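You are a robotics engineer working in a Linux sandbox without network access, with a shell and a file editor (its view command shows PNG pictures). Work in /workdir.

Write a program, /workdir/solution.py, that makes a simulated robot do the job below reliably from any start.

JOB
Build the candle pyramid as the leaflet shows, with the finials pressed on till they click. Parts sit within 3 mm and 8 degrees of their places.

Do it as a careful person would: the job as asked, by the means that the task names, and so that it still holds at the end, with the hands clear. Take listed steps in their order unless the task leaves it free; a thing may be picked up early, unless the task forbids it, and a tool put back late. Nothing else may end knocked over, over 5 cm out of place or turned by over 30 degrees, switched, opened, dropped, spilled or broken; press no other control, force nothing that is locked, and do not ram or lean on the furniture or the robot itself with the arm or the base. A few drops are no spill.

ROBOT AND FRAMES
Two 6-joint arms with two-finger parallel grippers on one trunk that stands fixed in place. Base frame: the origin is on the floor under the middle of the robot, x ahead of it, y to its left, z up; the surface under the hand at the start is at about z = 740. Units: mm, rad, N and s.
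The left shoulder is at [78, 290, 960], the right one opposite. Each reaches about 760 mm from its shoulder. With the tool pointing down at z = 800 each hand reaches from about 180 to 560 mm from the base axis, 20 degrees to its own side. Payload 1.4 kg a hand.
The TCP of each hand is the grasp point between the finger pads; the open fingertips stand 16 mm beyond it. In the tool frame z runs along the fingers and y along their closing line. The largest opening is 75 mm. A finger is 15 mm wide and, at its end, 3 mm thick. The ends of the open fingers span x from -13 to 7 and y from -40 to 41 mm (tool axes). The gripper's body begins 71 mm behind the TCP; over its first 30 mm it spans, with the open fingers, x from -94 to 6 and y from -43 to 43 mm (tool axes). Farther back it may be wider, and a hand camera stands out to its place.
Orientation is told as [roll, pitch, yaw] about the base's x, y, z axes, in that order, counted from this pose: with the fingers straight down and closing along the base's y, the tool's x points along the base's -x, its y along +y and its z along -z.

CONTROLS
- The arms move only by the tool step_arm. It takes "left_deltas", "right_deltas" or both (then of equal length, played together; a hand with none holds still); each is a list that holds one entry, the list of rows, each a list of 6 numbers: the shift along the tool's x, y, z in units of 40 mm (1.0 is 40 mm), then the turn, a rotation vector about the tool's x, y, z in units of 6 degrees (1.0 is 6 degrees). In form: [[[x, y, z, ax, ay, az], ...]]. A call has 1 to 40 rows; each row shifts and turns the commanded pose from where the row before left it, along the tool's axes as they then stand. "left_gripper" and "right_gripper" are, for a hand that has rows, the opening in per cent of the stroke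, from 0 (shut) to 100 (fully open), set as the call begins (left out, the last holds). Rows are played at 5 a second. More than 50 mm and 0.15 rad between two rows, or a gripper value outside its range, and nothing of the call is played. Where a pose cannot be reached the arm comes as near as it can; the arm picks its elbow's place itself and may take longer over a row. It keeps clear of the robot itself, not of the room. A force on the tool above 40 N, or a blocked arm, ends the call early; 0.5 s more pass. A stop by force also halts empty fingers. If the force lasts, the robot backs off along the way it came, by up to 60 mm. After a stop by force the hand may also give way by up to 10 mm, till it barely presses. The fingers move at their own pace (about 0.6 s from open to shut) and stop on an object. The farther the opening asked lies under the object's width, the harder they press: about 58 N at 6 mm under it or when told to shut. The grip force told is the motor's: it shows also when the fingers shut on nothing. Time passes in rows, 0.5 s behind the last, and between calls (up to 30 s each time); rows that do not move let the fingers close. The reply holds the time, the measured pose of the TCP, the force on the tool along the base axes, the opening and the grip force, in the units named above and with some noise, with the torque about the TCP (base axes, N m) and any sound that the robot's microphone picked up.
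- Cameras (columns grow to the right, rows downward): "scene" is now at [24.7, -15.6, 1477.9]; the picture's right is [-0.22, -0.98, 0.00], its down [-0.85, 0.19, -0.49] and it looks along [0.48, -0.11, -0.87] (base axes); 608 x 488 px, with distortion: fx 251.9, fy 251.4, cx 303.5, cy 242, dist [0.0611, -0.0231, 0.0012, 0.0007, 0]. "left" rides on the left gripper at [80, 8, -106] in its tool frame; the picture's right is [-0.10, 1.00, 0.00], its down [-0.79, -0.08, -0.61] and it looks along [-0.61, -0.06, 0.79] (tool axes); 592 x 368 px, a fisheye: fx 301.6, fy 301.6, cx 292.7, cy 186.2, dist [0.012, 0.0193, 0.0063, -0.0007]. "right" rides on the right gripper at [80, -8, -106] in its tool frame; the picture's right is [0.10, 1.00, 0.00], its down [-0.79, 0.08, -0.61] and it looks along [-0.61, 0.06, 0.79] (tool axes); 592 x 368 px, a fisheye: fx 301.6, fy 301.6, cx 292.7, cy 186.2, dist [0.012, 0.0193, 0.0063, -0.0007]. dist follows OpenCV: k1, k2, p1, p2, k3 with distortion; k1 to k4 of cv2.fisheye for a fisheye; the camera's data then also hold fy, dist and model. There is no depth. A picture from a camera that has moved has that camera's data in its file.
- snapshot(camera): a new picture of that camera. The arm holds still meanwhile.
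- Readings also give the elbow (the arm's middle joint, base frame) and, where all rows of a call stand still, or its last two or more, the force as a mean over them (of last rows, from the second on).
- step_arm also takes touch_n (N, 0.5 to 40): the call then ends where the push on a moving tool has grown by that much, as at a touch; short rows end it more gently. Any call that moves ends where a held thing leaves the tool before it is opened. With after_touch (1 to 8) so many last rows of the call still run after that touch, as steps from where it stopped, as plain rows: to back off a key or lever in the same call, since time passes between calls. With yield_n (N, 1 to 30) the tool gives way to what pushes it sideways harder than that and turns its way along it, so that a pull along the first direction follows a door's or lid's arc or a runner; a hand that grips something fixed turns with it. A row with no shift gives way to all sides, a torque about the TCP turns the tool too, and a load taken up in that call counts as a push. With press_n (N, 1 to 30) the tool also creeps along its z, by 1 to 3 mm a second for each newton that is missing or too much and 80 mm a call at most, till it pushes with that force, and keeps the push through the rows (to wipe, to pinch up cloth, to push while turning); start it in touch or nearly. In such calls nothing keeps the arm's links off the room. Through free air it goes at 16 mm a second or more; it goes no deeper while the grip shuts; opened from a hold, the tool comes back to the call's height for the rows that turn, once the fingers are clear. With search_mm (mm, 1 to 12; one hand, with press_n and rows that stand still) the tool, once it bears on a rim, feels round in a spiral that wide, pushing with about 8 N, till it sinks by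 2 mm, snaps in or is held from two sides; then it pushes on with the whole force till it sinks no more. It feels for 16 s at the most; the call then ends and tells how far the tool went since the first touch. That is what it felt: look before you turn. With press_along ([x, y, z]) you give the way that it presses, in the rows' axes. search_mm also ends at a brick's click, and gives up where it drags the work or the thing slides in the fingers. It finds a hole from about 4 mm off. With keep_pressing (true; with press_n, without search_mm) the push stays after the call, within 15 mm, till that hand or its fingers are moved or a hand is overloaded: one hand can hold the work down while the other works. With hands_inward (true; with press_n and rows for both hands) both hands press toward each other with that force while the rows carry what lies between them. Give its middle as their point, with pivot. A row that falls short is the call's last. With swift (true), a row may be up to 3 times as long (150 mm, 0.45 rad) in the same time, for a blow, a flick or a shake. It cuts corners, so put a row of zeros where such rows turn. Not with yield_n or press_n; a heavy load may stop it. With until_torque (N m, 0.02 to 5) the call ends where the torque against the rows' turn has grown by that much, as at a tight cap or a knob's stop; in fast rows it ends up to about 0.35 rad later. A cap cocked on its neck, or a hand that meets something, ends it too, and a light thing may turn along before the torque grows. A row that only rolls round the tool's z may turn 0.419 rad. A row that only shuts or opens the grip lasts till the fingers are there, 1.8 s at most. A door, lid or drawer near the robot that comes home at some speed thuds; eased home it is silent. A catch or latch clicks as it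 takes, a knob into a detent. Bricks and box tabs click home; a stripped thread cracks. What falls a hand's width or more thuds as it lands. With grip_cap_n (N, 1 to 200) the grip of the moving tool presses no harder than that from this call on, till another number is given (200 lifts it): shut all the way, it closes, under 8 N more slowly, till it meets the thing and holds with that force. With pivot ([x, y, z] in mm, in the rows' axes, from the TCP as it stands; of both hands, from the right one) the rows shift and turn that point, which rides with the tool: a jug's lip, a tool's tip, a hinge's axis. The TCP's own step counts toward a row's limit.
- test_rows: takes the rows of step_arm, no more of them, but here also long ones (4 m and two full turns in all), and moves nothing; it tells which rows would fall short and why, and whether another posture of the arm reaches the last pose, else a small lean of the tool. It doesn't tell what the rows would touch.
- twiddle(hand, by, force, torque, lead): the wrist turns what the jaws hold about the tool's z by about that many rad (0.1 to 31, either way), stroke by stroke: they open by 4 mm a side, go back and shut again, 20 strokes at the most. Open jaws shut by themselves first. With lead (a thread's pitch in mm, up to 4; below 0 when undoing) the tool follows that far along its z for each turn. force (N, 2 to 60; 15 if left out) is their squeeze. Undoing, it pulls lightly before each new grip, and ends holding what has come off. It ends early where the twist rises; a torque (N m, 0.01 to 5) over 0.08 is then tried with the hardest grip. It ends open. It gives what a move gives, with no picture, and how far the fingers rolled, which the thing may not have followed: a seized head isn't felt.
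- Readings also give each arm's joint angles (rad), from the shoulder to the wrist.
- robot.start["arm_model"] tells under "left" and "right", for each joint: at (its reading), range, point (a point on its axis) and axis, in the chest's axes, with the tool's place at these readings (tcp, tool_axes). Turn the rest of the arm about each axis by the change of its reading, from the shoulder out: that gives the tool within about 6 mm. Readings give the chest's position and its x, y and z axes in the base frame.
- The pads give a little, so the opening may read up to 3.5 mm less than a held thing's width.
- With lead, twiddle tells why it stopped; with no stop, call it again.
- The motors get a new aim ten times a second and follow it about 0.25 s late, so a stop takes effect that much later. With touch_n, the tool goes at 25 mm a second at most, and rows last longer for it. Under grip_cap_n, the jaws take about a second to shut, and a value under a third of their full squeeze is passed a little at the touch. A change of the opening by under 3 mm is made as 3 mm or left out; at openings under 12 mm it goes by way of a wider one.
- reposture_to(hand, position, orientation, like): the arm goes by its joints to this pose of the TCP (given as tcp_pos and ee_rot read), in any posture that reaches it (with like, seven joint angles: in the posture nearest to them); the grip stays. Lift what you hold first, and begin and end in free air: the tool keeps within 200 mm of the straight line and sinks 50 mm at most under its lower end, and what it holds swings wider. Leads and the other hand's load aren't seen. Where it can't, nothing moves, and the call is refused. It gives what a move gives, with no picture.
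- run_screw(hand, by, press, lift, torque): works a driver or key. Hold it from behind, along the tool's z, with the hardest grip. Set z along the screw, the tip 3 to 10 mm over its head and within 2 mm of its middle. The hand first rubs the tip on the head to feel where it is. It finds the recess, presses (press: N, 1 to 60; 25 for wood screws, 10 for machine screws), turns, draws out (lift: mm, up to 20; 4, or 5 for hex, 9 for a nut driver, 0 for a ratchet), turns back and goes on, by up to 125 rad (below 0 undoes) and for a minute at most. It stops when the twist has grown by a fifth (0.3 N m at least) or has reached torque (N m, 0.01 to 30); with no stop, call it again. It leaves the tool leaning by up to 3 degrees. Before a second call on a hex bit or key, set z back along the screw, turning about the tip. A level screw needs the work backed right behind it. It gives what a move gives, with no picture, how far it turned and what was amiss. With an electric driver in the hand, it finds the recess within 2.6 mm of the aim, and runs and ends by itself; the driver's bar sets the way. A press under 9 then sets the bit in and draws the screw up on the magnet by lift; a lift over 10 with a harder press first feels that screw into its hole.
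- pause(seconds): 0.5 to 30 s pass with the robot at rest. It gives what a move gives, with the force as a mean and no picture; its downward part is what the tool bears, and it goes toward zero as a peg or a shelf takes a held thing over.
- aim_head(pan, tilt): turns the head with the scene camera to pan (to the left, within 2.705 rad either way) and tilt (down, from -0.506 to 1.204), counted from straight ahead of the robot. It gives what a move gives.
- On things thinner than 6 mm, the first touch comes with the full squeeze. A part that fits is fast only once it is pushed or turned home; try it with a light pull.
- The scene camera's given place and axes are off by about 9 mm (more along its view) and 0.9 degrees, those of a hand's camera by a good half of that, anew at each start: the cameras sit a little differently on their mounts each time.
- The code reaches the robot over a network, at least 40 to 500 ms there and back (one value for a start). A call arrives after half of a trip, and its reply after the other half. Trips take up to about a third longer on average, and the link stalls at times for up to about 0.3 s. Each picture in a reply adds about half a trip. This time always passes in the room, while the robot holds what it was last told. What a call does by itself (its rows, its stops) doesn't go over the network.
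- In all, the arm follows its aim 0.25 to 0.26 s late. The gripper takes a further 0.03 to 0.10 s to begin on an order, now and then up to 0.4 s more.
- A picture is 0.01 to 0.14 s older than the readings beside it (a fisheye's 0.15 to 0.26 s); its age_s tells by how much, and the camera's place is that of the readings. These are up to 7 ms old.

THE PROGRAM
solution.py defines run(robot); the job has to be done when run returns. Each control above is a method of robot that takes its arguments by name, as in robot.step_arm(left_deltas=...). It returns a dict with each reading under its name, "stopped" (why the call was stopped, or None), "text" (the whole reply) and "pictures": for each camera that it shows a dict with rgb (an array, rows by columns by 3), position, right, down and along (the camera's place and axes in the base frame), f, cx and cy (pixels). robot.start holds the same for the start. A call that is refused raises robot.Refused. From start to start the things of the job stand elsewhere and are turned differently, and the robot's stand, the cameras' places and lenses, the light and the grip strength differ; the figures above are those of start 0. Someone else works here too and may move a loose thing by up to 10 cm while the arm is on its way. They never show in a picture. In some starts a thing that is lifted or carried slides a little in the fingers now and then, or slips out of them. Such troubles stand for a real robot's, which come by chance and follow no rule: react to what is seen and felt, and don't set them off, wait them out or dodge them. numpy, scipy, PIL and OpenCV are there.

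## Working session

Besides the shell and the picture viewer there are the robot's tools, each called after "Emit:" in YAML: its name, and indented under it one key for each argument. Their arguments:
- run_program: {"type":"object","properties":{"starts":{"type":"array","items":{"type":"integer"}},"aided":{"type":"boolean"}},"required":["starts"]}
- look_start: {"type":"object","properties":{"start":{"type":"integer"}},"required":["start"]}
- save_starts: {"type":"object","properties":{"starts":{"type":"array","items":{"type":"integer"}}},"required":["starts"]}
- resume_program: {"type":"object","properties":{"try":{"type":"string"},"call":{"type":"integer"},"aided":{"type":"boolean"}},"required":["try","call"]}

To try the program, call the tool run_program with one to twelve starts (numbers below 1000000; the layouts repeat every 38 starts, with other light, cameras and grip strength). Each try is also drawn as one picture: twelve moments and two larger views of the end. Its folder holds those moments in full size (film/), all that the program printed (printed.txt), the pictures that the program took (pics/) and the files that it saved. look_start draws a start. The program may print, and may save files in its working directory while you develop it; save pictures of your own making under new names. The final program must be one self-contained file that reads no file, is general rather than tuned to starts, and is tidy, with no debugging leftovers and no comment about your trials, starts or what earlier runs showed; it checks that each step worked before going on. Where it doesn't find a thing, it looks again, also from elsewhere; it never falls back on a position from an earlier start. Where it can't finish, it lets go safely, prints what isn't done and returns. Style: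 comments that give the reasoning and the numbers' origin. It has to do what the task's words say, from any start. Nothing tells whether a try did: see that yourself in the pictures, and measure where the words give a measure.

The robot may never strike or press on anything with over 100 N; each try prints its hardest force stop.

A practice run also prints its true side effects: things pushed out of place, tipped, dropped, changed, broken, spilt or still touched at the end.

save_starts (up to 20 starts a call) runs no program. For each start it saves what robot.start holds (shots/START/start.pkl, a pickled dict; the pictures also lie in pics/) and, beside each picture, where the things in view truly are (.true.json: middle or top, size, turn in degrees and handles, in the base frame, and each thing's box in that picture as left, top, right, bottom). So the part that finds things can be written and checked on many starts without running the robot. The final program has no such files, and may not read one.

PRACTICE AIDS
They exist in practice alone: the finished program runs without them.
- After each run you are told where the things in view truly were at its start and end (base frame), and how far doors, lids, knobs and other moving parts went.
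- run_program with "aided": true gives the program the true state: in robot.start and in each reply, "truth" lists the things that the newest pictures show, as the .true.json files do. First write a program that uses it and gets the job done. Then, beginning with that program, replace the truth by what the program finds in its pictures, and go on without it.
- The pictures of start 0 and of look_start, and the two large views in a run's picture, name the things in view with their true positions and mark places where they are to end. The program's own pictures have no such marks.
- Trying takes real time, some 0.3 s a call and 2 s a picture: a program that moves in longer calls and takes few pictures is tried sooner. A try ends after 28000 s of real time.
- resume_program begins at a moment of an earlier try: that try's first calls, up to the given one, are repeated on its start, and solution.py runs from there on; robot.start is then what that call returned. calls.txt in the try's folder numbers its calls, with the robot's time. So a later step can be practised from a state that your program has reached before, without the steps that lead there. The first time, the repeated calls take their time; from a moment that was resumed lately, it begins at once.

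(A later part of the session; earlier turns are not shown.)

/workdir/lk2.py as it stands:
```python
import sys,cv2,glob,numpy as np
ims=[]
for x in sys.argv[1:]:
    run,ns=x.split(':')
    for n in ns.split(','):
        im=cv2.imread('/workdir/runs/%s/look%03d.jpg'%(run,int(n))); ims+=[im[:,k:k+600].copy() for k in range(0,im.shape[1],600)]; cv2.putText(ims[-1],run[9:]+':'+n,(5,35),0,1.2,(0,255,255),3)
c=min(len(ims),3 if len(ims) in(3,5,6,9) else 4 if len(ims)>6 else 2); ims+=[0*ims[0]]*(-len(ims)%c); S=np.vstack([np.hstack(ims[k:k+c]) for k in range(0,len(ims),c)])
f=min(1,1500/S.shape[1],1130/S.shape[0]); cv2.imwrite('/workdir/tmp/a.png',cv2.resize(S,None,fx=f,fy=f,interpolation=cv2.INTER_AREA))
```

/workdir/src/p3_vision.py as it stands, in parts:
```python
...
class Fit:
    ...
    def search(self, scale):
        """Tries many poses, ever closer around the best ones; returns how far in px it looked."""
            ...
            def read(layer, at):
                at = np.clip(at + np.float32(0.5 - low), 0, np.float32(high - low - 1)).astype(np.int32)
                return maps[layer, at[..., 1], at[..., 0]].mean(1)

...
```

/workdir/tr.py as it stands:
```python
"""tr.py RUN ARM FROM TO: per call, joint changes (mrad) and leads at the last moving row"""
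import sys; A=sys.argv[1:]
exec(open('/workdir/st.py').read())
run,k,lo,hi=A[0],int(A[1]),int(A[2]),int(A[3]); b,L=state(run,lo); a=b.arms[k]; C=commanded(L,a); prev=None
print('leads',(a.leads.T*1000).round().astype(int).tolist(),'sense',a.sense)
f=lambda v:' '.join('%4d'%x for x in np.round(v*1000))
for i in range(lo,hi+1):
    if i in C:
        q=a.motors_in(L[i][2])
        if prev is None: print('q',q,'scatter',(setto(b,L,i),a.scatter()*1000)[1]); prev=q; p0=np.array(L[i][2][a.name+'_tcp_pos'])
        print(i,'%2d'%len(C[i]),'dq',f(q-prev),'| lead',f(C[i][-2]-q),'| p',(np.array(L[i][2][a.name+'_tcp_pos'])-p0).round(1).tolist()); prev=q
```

```bash
cd /workdir && sed -n '/^class Fit/,/^class Evidence/p' src/p3*.py; cat > tmp/q2.py <<'E'
import re,glob,collections,numpy as np
Q=collections.defaultdict(list)
for f in sorted(glob.glob('/workdir/runs/03[5-9]_*/log.txt')):
    L=open(f).read().split('\n')
    for l,n in zip(L,L[1:]):
        m=re.search(r'look (\d+) (.*)\| (.*) arm',l)
        if m and ('miss' in n or 'seen' in n) and m[3].split():
            w=m[3].split()[-1]; o=m[2].split()[-1] if m[2].split() else ''
            if w[:2]==o[:2]: Q[w[:2]].append((int(w[2:]),int(o[2:]),f.split('/')[-2][1:].replace('start',''),int(m[1])))
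for k,v in Q.items():
    a=np.array([x[0] for x in v]); print(k,len(a),np.percentile(a,[1,5,25,50]), dict(collections.Counter(x[2] for x in v if x[0]<28)), 'own',dict(collections.Counter(x[2] for x in v if x[1]<28)))
E
python tmp/q2.py
```

```text
class Fit:
    """Lays a shape's outline over the edges in a picture.

    It leaves the pose in the camera's frame, the information matrix of that pose, and the
    quality: about the share of the outline that has an edge with the right colour inside.
    """
    EDGE_NOISE = 0.7    # px; well over one edge's scatter, as neighbouring points err alike
    SHADED = 165.0      # so near the camera a thing is in the hand's shade
    FEWEST = 12

    def __init__(self, view, shape, guess, covariance, screens):
        self.view, self.shape, self.guess, self.pose, self.screens = view, shape, guess, guess, screens
        self.contrast, self.tints = view.contrast(), view.tints()
        self.covariance = covariance + 1e-10 * np.eye(6)
        self.information, self.pull = np.zeros((6, 6)), np.zeros(6)
        self.quality = 0.0
        if self.draw() and self.search(1.0) > 6 and self.draw():
            self.search(0.25)
        for reach in (3.0, 2.0, 1.5):
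            if self.draw():
                self.refine(reach)
        self.contrast = self.tints = None

    def draw(self):
        """Works out the visible outline in pixels and how a twist of the shape moves it."""
        view, pose = self.view, self.pose
        spacing = 2.5 * np.linalg.norm(moved(pose, self.shape.middle)) / view.focal[0]
        rows = self.shape.outline(inverse(pose)[:3, 3], spacing)
        whole = max(len(rows), 1)
        rows = rows[view.shows(view.pixels(moved(pose, rows[:, :3])))]
        for shape, into in self.screens:
            rows = rows[~shape.hides(moved(into @ pose, rows[:, :3]), into[:3, 3], 1.0)]
        self.count, self.share = len(rows), len(rows) / whole
        points = rows[:, :3]
        self.pixels = view.pixels(moved(pose, points))
        by_shift = (view.pixels(moved(pose, points[:, None] + 0.01 * np.eye(3))) - self.pixels[:, None]) / 0.01
        by_shift = by_shift.transpose(0, 2, 1)
        self.flow = np.concatenate([by_shift, np.cross(points[:, None], by_shift)], -1)
        along, out = (np.einsum("nij,nj->ni", by_shift, rows[:, k:k + 3]) for k in (3, 6))
        across = unit(along[:, ::-1] * [1, -1])
        self.normals = across * np.sign((across * out).sum(1, keepdims=True))
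        # Spinning a turned part about its own axis leaves its outline where it is.
        self.flow[np.abs(np.cross(points, rows[:, 6:9])[:, 2]) < 1e-6, :, 5] = 0
        self.colours, self.worth = rows[:, 9].astype(int), np.ones(self.count)
        if self.shape.is_small:
            # Where a part stands out only against itself, as a tree's tiers do, no clear edge can be expected.
            eye, beside = inverse(pose)[:3, 3], points + unit(rows[:, 6:9])
            self.worth -= 0.8 * self.shape.hides(2 * beside - eye, eye, 0)
        return self.count >= self.FEWEST

    def search(self, scale):
        """Tries many poses, ever closer around the best ones; returns how far in px it looked."""
        pick = slice(None, None, self.count // 160 + 1)
        pixels, normals, colours = self.pixels[pick], self.normals[pick], self.colours[pick]
        root = np.linalg.cholesky(self.covariance) * scale
        flow = self.flow[pick] @ root
        spread, axes = np.linalg.eigh(np.einsum("nij,nik->jk", flow, flow) / len(flow))
        spread, flow = np.sqrt(spread.clip(1e-9)), np.float32(flow @ axes)
        if spread.max() < 0.6:
            return 0
        low = np.maximum(pixels.min(0) - 4 * spread.max() - 8, 0).astype(int)
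        high = np.minimum(pixels.max(0) + 4 * spread.max() + 8, self.view.size).astype(int)
        window = np.s_[low[1]:high[1], low[0]:high[0]]
        contrast = self.contrast[window]
        dx, dy = (cv2.Sobel(contrast, -1, *order, scale=1 / 8) for order in ((1, 0), (0, 1)))
        edges = [self.strength(np.linalg.norm(dx * np.float32(x) + dy * np.float32(y), axis=2), contrast[..., 0])
                 for x, y, _ in level(np.arange(8) * np.pi / 8)]
        edges = [np.maximum(edge - 0.6 * edges[k - 4], 0) for k, edge in enumerate(edges)]
        kinds, kind = np.unique(colours, return_inverse=True)
        fills = [self.view.likeness(COLOUR_NAMES[k], self.tints[window]) for k in kinds]
        slant = np.round(bearing(normals) * 8 / np.pi).astype(int) % 8
        random = np.random.default_rng(0)
        best, blur, width = np.zeros((1, 6)), np.clip(spread.max() / 3, 1, 8), np.full(6, 1.4)
        while blur > 0.6:
            size = np.ones((int(blur) // 2 * 2 + 1,) * 2)
            maps = np.stack([cv2.GaussianBlur(cv2.dilate(edge, size), (0, 0), 0.7 * blur) for edge in edges]
                            + [cv2.GaussianBlur(fill, (0, 0), 0.7 * blur) for fill in fills])

            def read(layer, at):
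                at = np.clip(at + np.float32(0.5 - low), 0, np.float32(high - low - 1)).astype(np.int32)
                return maps[layer, at[..., 1], at[..., 0]].mean(1)

            for _ in range(2):
                tries = np.r_[best, best[random.integers(len(best), size=600)] + random.normal(size=(600, 6)) * width]
                at = np.float32(pixels) + (flow @ np.float32(tries.T)).transpose(2, 0, 1)
                step = np.float32(normals * (1 + 0.6 * blur))
                score = read(slant, at) + 0.8 * read(8 + kind, at - step) - 0.5 * read(8 + kind, at + step)
                best = tries[np.argsort(0.004 * (tries ** 2).sum(1) - score)[:8]]
                width = np.minimum(0.7 * blur / spread, 0.5)
            blur /= 1.8
        self.pose = self.pose @ twist(root @ axes @ (best[0] * (spread > 0.3)))
        return spread.max()

    @staticmethod
    def strength(slope, brightness):
        """From 0 to 1; half at a step per px of about three times the grain."""
        ratio = (slope / (1.5 + 0.03 * brightness)) ** 2
        return ratio / (1 + ratio)

    def refine(self, reach):
        """One robust least-squares step toward the nearest clear edges within the reach (px)."""
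        offsets = np.arange(-4.5, 4.6, 0.5)
        spots = self.pixels[:, None] + offsets[:, None] * self.normals[:, None]
        sideways = (self.normals[:, ::-1] * [1, -1])[:, None]
        strips = np.mean([sample(self.contrast, spots + sideways * s) for s in (-0.9, 0, 0.9)], 0)
        slope = np.linalg.norm(strips[:, 2:] - strips[:, :-2], axis=2)
        before, here, after, offsets = slope[:, :-2], slope[:, 1:-1], slope[:, 2:], offsets[2:-2]
        merit = here * ((here >= before) & (here > after)) * np.exp(-(offsets / reach) ** 2 / 2)
        peak = np.arange(self.count), merit.argmax(1)
        bend = np.minimum(before + after - 2 * here, -1e-6)
        self.gaps = offsets[peak[1]] + ((before - after) / bend)[peak].clip(-1, 1) / 4
        inside = sample(self.tints, (self.pixels + (self.gaps[:, None].clip(-1, 1) - 1.8) * self.normals)[:, None])[:, 0]
        fill = np.zeros(self.count)
        for k in np.unique(self.colours):
            fill[self.colours == k] = self.view.likeness(COLOUR_NAMES[k], inside[self.colours == k])
        under_hand = np.linalg.norm(moved(self.pose, self.shape.middle)) < self.SHADED
        fill += (1 - fill) * (inside[:, 3] - 0.2 + under_hand).clip(0, 0.6)    # deep shade shows little of a colour
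        clear = self.strength(here[peak], strips[:, 9, 0]) * (merit[peak] > 0)
        # A seventh unknown lets the whole outline swell, as blur and gloss make it do.
        rates = np.c_[np.einsum("ni,nij->nj", self.normals, self.flow), np.ones(self.count)]
        prior = np.zeros((7, 7))
        prior[:6, :6], prior[6, 6] = np.linalg.inv(self.covariance), 1 / 0.3 ** 2
        drift, step = np.r_[twist_of(inverse(self.guess) @ self.pose), 0], np.zeros(7)
        for _ in range(4):
            self.weights = clear * (0.3 + 0.7 * fill) / (1 + ((self.gaps - rates @ step) / (0.4 * reach)) ** 4)
            weighted = rates.T * self.weights / self.EDGE_NOISE ** 2
            step = np.linalg.solve(weighted @ rates + prior, weighted @ self.gaps - prior @ drift)
        normal, pull = weighted @ rates, weighted @ (self.gaps - rates[:, :6] @ step[:6])
        swell = normal[:6, 6] / (normal[6, 6] + prior[6, 6])
        self.information, self.pull = normal[:6, :6] - np.outer(swell, normal[6, :6]), pull[:6] - swell * pull[6]
        self.pose = self.pose @ twist(step[:6])
        close = clear / (1 + (self.gaps - rates @ step) ** 4)
        self.quality = np.average(close * (0.25 + 0.75 * fill), weights=self.worth)


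def screens_of(view, thing, others):
    """What may hide some of the thing, each shape with the camera's pose in its frame."""
    eye, sight = view.place, thing.middle - view.place
    screens = []
    for other in others + view.screens:
        middle = other.middle - eye
        share = np.clip(middle @ sight / (sight @ sight), 0, 1)
        near = np.linalg.norm(middle - share * sight) < other.shape.reach + share * thing.shape.reach
        if near and other not in (thing, *thing.members):
            screens.append((other.shape, inverse(other.pose) @ view.pose))
    return screens


def unhidden(points, eye, others):
    """The share of the points that can be seen from the eye."""
    seen, sight = np.ones(len(points), bool), points.mean(0) - eye
    for other in others:
        if np.linalg.norm(np.cross(other.middle - eye, unit(sight))) < other.shape.reach + np.ptp(points, axis=0).max():
            into = inverse(other.pose)
            seen &= ~other.shape.hides(moved(into, points), moved(into, eye), 0.5)
    return seen.mean()


def visible(view, thing, others):
    """The share of the thing that the view should show."""
    points = thing.shape.skin[::len(thing.shape.skin) // 30 + 1]
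    points = moved(inverse(view.pose) @ thing.pose, points)
    seen = view.shows(view.pixels(points), 6)
    for shape, into in screens_of(view, thing, others) if seen.any() else ():
        seen &= ~shape.hides(moved(into, points), into[:3, 3], -0.5)
    return seen.mean()


GOOD = 0.42


def measure(pairs, others):
    """Fits each (view, thing) pair in turn and lets all nodes that they hang on take up the misfit.

    This is a Kalman filter over the nodes' slack. It returns the fits; poor ones change nothing.
    """
    nodes = list(dict.fromkeys(node for view, thing in pairs for node in view.chain() + thing.chain()))
    covariance = np.diag(np.ravel([node.slack for node in nodes]) ** 2)
    fits = []
    for view, thing in pairs:
        into = inverse(thing.pose)
        rates = np.hstack([adjoint(into @ node.slack_frame()) * ((node in thing.chain()) - (node in view.chain()))
                           for node in nodes])
        spread = rates @ covariance @ rates.T
        fit = Fit(view, thing.shape, inverse(into @ view.pose), spread, screens_of(view, thing, others))
        fits.append(fit)
        if fit.quality > GOOD:
            gain = covariance @ rates.T @ np.linalg.inv(np.eye(6) + fit.information @ spread)
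            steps = gain @ (fit.information @ twist_of(inverse(fit.guess) @ fit.pose) + fit.pull)
            covariance = covariance - gain @ fit.information @ rates @ covariance
            covariance = (covariance + covariance.T) / 2
            for node, step in zip(nodes, steps.reshape(-1, 6)):
                node.adjust(step)
    return fits


GRID_STEP = 4.0
GRID = np.stack(np.meshgrid(np.arange(120, 900, GRID_STEP), np.arange(-520, 580, GRID_STEP), TABLE, indexing="ij"), -1)[:, :, 0]


def probes(shape, pose):
    """Points in a posed shape and points beside it, as rows of (point, number of its colour, weight)."""
    random, count = np.random.default_rng(0), max(40, int(shape.reach))
    points = random.uniform(shape.skin.min(0), shape.skin.max(0), (40 * count, 3))
    depths = np.array([solid.distance(points) for solid in shape.solids])
    within = np.flatnonzero(depths.min(0) < 0)[:count]
    colours = np.array([COLOUR_NAMES.index(solid.colour) for solid in shape.solids])[depths.argmin(0)[within]]
    inside, skin = moved(pose, points[within]), moved(pose, shape.skin)
    around = random.uniform(skin.min(0) - 16, skin.max(0) + 16, (15 * count, 3))[:, :2]
    around = around[np.abs(cKDTree(skin[:, :2]).query(around)[0] - 13) < 3][:count]
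    nearest = cKDTree(inside[:, :2]).query(around, 8)[1][np.arange(len(around)), np.arange(len(around)) % 8]
    return np.r_[np.c_[inside, colours, np.full(len(inside), 1 / len(inside))],
                 np.c_[around, inside[nearest, 2], colours[nearest], np.full(len(around), -1 / len(around))]]


class Evidence:
tu 85 [24.84 56.4  77.   81.  ] {'38_30': 2} own {}
tr 466 [ 9.75 26.   46.   54.  ] {'35_25': 1, '35_31': 7, '35_66': 1, '35_7': 1, '36_2': 1, '38_27': 2, '38_30': 12, '38_35': 1} own {}
pi 431 [43.3 51.5 62.  67. ] {} own {}
ca 350 [64.47 72.   86.   91.  ] {} own {'36_10': 2, '36_17': 2, '36_4': 1, '38_27': 3}
cr 91 [23.6 31.5 48.  51. ] {'35_56': 3} own {}
fi 318 [ 3.06 35.   56.   65.  ] {'36_15': 3, '36_20': 11, '38_36': 1} own {'35_41': 1, '35_51': 2, '35_54': 2, '38_24': 1, '38_26': 1, '38_29': 1}
fa 250 [11.   15.45 61.   70.5 ] {'36_9': 2, '38_34': 17} own {}
va 88 [48.61 51.   59.   62.  ] {} own {}
```

```bash
cd /workdir; python lk2.py 038_start27:146,150,155,157 038_start36:169,171; python tr.py 038_start27 0 983 1034 | cut -c1-150 | head -48
```

```text
leads [[-5, -7, 0, -1, -1, -4], [16, 16, 8, 18, 27, 16]] sense [ 1 -1 -1  1 -1  1]
q [-0.63  0.46  1.07  0.87 -0.04 -0.11] scatter [2.05 3.43 5.97 3.56 1.77 1.82]
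984  5 dq    0    0    0    0    0    0 | lead   -5   34   -5   -9  -16  -23 | p [0.0, 0.0, 0.0]
985  5 dq    0    3    0    0    2    0 | lead   -5   33   -6   -9   16  -13 | p [0.1, -0.2, -1.6]
988  5 dq    0    6    0    0   -1    8 | lead   -4   28   -5  -26  -15   11 | p [0.8, -0.1, -4.4]
989  5 dq    0    0    0    0    0   -8 | lead   -4   -4   -5  -28  -16  -20 | p [0.4, -0.6, -4.5]
990  5 dq    0    0    1   -1    0    5 | lead   -4   -4   -6  -28  -16   12 | p [0.5, -0.5, -4.4]
993  5 dq   -7    0   -1   -8   -1   -2 | lead  -18   -4   -4  -23  -15  -11 | p [0.1, -4.3, -3.2]
994  5 dq   -1    0    2    2   -7    0 | lead   -3   -4   -7   20  -23  -13 | p [-0.2, -3.6, -3.9]
995  5 dq    1    1   -1    1    2    2 | lead   -6   -4   -4   -9   15  -15 | p [0.1, -3.3, -3.8]
996  5 dq   -2    0    0    2   -2   -3 | lead   -3   -4   -5   18  -12  -23 | p [-0.5, -3.7, -4.0]
999  5 dq    1  -10    2   -4    5    1 | lead   -6  -32   -7  -22   17  -15 | p [-0.9, -3.5, 0.5]
1000  6 dq   -7   23  -30   26   -3   -5 | lead  -16   30  -26   19  -25  -21 | p [-1.8, -6.6, -3.1]
1001  5 dq    0    0    0    0    0   -1 | lead   -4   -3   -6  -27  -30  -12 | p [-1.9, -6.7, -3.1]
1002  5 dq   -1    0    0    0   -6    0 | lead   -3   -3   -6  -28  -28  -13 | p [-1.6, -6.4, -3.1]
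1003  5 dq   -1    0    0   -3   -2    0 | lead   -4   -2   -6  -27  -29  -13 | p [-1.4, -6.9, -2.6]
1004  5 dq   -1    0   -1    1   -6    0 | lead   -4   -3   -5  -10  -25  -13 | p [-1.0, -6.4, -2.3]
1007  5 dq    2   -2    1   -1    7    0 | lead   -7  -38   -7  -27   18  -13 | p [-1.1, -6.2, -1.9]
1008  5 dq   -1    0    0    0    4    0 | lead   -3  -40   -5  -27   20  -13 | p [-1.8, -7.5, -1.7]
1011  5 dq    0   -1   -1    0    1    0 | lead   -5  -41   -4  -29  -15  -13 | p [-1.9, -7.7, -0.6]
1012  5 dq    0    0    2   -2    0    0 | lead   -5   -4   -8  -27  -26  -13 | p [-1.7, -7.5, -0.8]
1015  5 dq    0   -4   -1   -1    5    0 | lead   -4  -41   -5  -27   17  -13 | p [-2.3, -8.3, 1.6]
1016  6 dq    0   27  -48   37   -2   -2 | lead   -5   32  -26   20  -28  -22 | p [-1.0, -8.7, 1.3]
1017  5 dq    0    0    0    0    0    2 | lead   -4   -4   -6  -30  -16   13 | p [-1.0, -8.8, 1.4]
1018  5 dq    1    0    0  -10    1    2 | lead   -6   -4   -6  -21  -17   13 | p [1.0, -9.8, 3.0]
1019  5 dq    1    0   10    1   -2    0 | lead   -5   -4  -16   27  -14  -13 | p [0.2, -8.4, -0.9]
1020  5 dq   -1   -9    0    0    3    0 | lead   -4  -36   -6   -6   19  -12 | p [-1.1, -8.7, 4.0]
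1021  5 dq   -1    0    4    0    0   -1 | lead   -4   35  -10   23  -28  -12 | p [-1.7, -8.7, 2.7]
1022  5 dq   -1    0    2   -2   -7    1 | lead   -4   -3   -8  -24  -25  -14 | p [-1.2, -8.1, 2.5]
1023  5 dq    1    0    0    0    0   -5 | lead   -6   -3   -6  -24  -15  -22 | p [-0.9, -7.9, 2.5]
1024  5 dq   -1    0    0    0    1    0 | lead   -4   -3   -6   -6   20  -13 | p [-1.2, -8.2, 2.6]
1027  5 dq    0   12    0   -1    0    0 | lead   -5   33   -6   -6  -14  -14 | p [-0.1, -9.0, -3.0]
1030  6 dq   -2    8    4   -3   -1    0 | lead   -3   43  -10   -3  -13  -13 | p [0.0, -10.1, -8.2]
1031  6 dq   -1    0    0    0    0    0 | lead   -4   41   -6   -6  -14  -13 | p [-0.2, -10.3, -8.2]
1034  6 dq    1   15  -48   39    0    0 | lead   -6   31  -30   24  -14  -13 | p [0.0, -9.6, -3.4]
```

View /workdir/tmp/a.png

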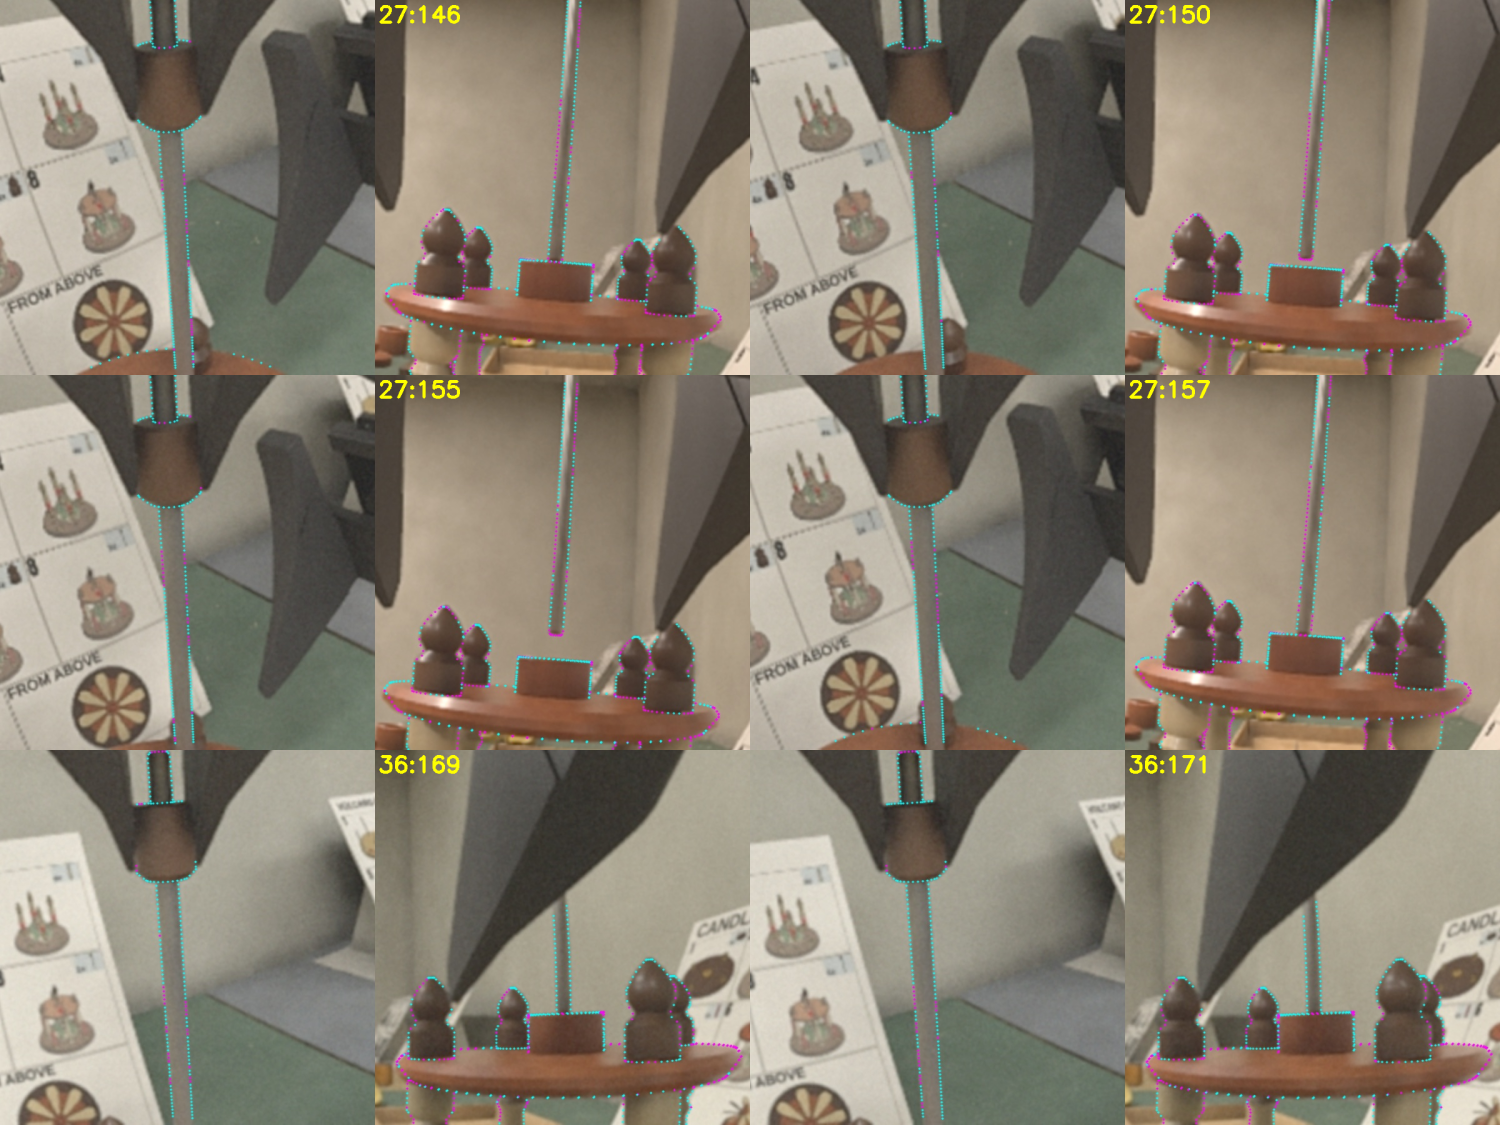

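```bash
cd /workdir && cat > tmp/q2.py <<'E'
import re,glob,collections,numpy as np,sys
Q=collections.defaultdict(list)
for f in sorted(glob.glob('/workdir/runs/%s_*/log.txt'%(sys.argv[1] if len(sys.argv)>1 else '03[5-9]'))):
    L=[l for l in open(f).read().split('\n') if 'settle' not in l]; kind=None; cur=None
    for l,n in zip(L,L[1:]):
        if 'deliver SEAT' in l: cur=dict(own=[],seen=0,looks=0,obs=[])
        m=re.search(r'look (\d+) ([^|]*)(\| (.*))? arm',l)
        if cur is not None and m and 'miss' in n and m[2].split():
            kind=m[2].split()[-1][:2]; cur['looks']+=1; cur['own'].append('ba' in m[2]); cur['obs'].append(l.count('|'))
        if cur is not None and '  seen' in l: cur['seen']+=1
        if cur is not None and ('RESULT' in l or 'TROUBLE' in l):
            if cur['own']: Q[kind,cur['own'][0],cur['obs'][0]].append((cur['looks'],cur['seen'],'TROUBLE' in l))
            cur=None
for k in sorted(Q): a=np.array(Q[k]); print(k,len(a),a.mean(0).round(2),np.bincount(a[:,1]))
E
python tmp/q2.py; sed -n '/^class View/,/^class Fit/p' src/p3*.py
```

```text
('ba', True, 1) 6 [1.5 1.  0. ] [0 6]
('ca', True, 1) 127 [1.71 1.05 0.02] [  2 120   3   1   1]
('cr', False, 1) 6 [1.83 1.   0.  ] [0 6]
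('cr', True, 1) 26 [1.81 1.04 0.  ] [ 0 25  1]
('fa', False, 1) 27 [5.44 2.37 0.33] [ 2  1 16  2  5  1]
('fa', True, 1) 7 [4.14 2.   0.  ] [0 1 5 1]
('fi', False, 1) 1 [6. 2. 1.] [0 0 1]
('fi', True, 1) 111 [1.79 1.08 0.03] [  1 103   5   1   1]
('pi', False, 1) 24 [3.58 1.38 0.04] [ 0 20  0  3  1]
('pi', True, 1) 118 [1.74 1.12 0.01] [  0 107   9   1   1]
('tr', True, 1) 139 [2.12 1.24 0.01] [  0 111  24   3   1]
('tu', True, 1) 37 [1.3 1.  0. ] [ 0 37]
('va', False, 1) 4 [1.25 1.   0.  ] [0 4]
('va', True, 1) 32 [1.44 1.03 0.  ] [ 0 31  1]
class View(Node):
    """One picture, as a node at its camera. Its screens are the hands, as they stood at the time."""

    def __init__(self, picture, local, slack, parent=None):
        super().__init__(local, slack, parent)
        self.rgb = np.asarray(picture["rgb"], np.uint8)
        self.size = np.array(self.rgb.shape[1::-1])
        self.focal = np.array([picture["f"], picture.get("fy", picture["f"])])
        self.centre = np.array([picture["cx"], picture["cy"]])
        self.lens, self.fisheye = picture["dist"], picture["model"] == "fisheye"
        self.bench, self.shade, self.screens = picture["bench"], np.zeros((1, 1), np.float32), []
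        self.balance()

    def screen_with(self, things):
        self.screens = [Thing(thing.shape, inverse(self.pose) @ thing.pose, FIXED, self) for thing in things]

    def clear_of(self, things):
        """A mask of the pixels that none of the things covers."""
        mask = np.ones(self.rgb.shape[:2], np.uint8)
        for thing in things:
            pose = inverse(self.pose) @ thing.pose
            for points in thing.shape.skins:
                points = moved(pose, points)
                if (points[:, 2] > 0).sum() > 2:
                    cv2.fillConvexPoly(mask, cv2.convexHull(np.int32(self.pixels(points[points[:, 2] > 0]) + 0.5)), 0)
        return cv2.erode(mask, np.ones((5, 5)), borderValue=0)

    def pixels(self, points):
        """Where points, given in the camera's frame, are in the picture."""
        k = self.lens
        if self.fisheye:
            off_axis = np.hypot(points[..., 0], points[..., 1]) + 1e-9
            angle = np.arctan2(off_axis, points[..., 2]).clip(None, 1.6)
            u = angle ** 2
            flat = points[..., :2] * (angle * np.polyval([*k[::-1], 1], u) / off_axis)[..., None]
        else:
            x, y = np.moveaxis(points[..., :2] / points[..., 2:].clip(1), -1, 0)
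            u = (x * x + y * y).clip(None, 3.5)
            gain = np.polyval([k[4], k[1], k[0], 1], u)
            flat = np.stack([x * gain + 2 * k[2] * x * y + k[3] * (u + 2 * x * x),
                             y * gain + 2 * k[3] * x * y + k[2] * (u + 2 * y * y)], -1)
        return flat * self.focal + self.centre

    def project(self, points):
        return self.pixels(moved(inverse(self.pose), points))

    def shows(self, pixels, border=3):
        return ((pixels > border) & (pixels < self.size - 1 - border)).all(-1)

    def tints(self):
        """For each pixel the three numbers of its colour, and how much shade lies on the bench near it."""
        return cv2.merge([*tints_of(self.rgb), cv2.resize(self.shade, self.rgb.shape[1::-1])])

    def balance(self):
        """Finds the bench's tint in this picture, starting from the camera's usual one, and the shade on it."""
        tints = self.tints()[2::4, 2::4]
        for width in (0.07, 0.05, 0.04):
            near = np.linalg.norm(tints[..., :2] - self.bench[:2], axis=2) < width
            if near.mean() > 0.02:
                self.bench = np.r_[np.median(tints[near, :2], 0), np.percentile(tints[near, 2], 70)]
        near = np.linalg.norm(tints[..., :2] - self.bench[:2], axis=2) < 0.12
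        total, weight = (cv2.GaussianBlur(near * value, (0, 0), 2.5) for value in (self.bench[2] - tints[..., 2], 1.0))
        self.shade = np.float32(total / (weight + 0.05)).clip(0)

    def likeness(self, colour, tints=None):
        """How well each pixel goes with the colour, lit or shaded, from 0 to 1."""
        model, tints = np.float32(COLOURS[colour]), self.tints() if tints is None else tints
        off = tints[..., :3] - np.float32(self.bench) - model[:3]
        off[..., 2] += np.clip(-off[..., 2], 0, tints[..., 3])
        return 1 / (1 + (((off / model[3:]) ** 2).sum(-1) / 6) ** 3)

    def contrast(self):
        """Brightness and two colour differences, since shading changes the latter less."""
        mix = np.float32([[1 / 3, 1 / 3, 1 / 3], [1, -1, 0], [0.35, 0.35, -0.7]])
        return cv2.GaussianBlur(cv2.transform(self.rgb.astype(np.float32), mix), (0, 0), 0.6)


class Fit:
```

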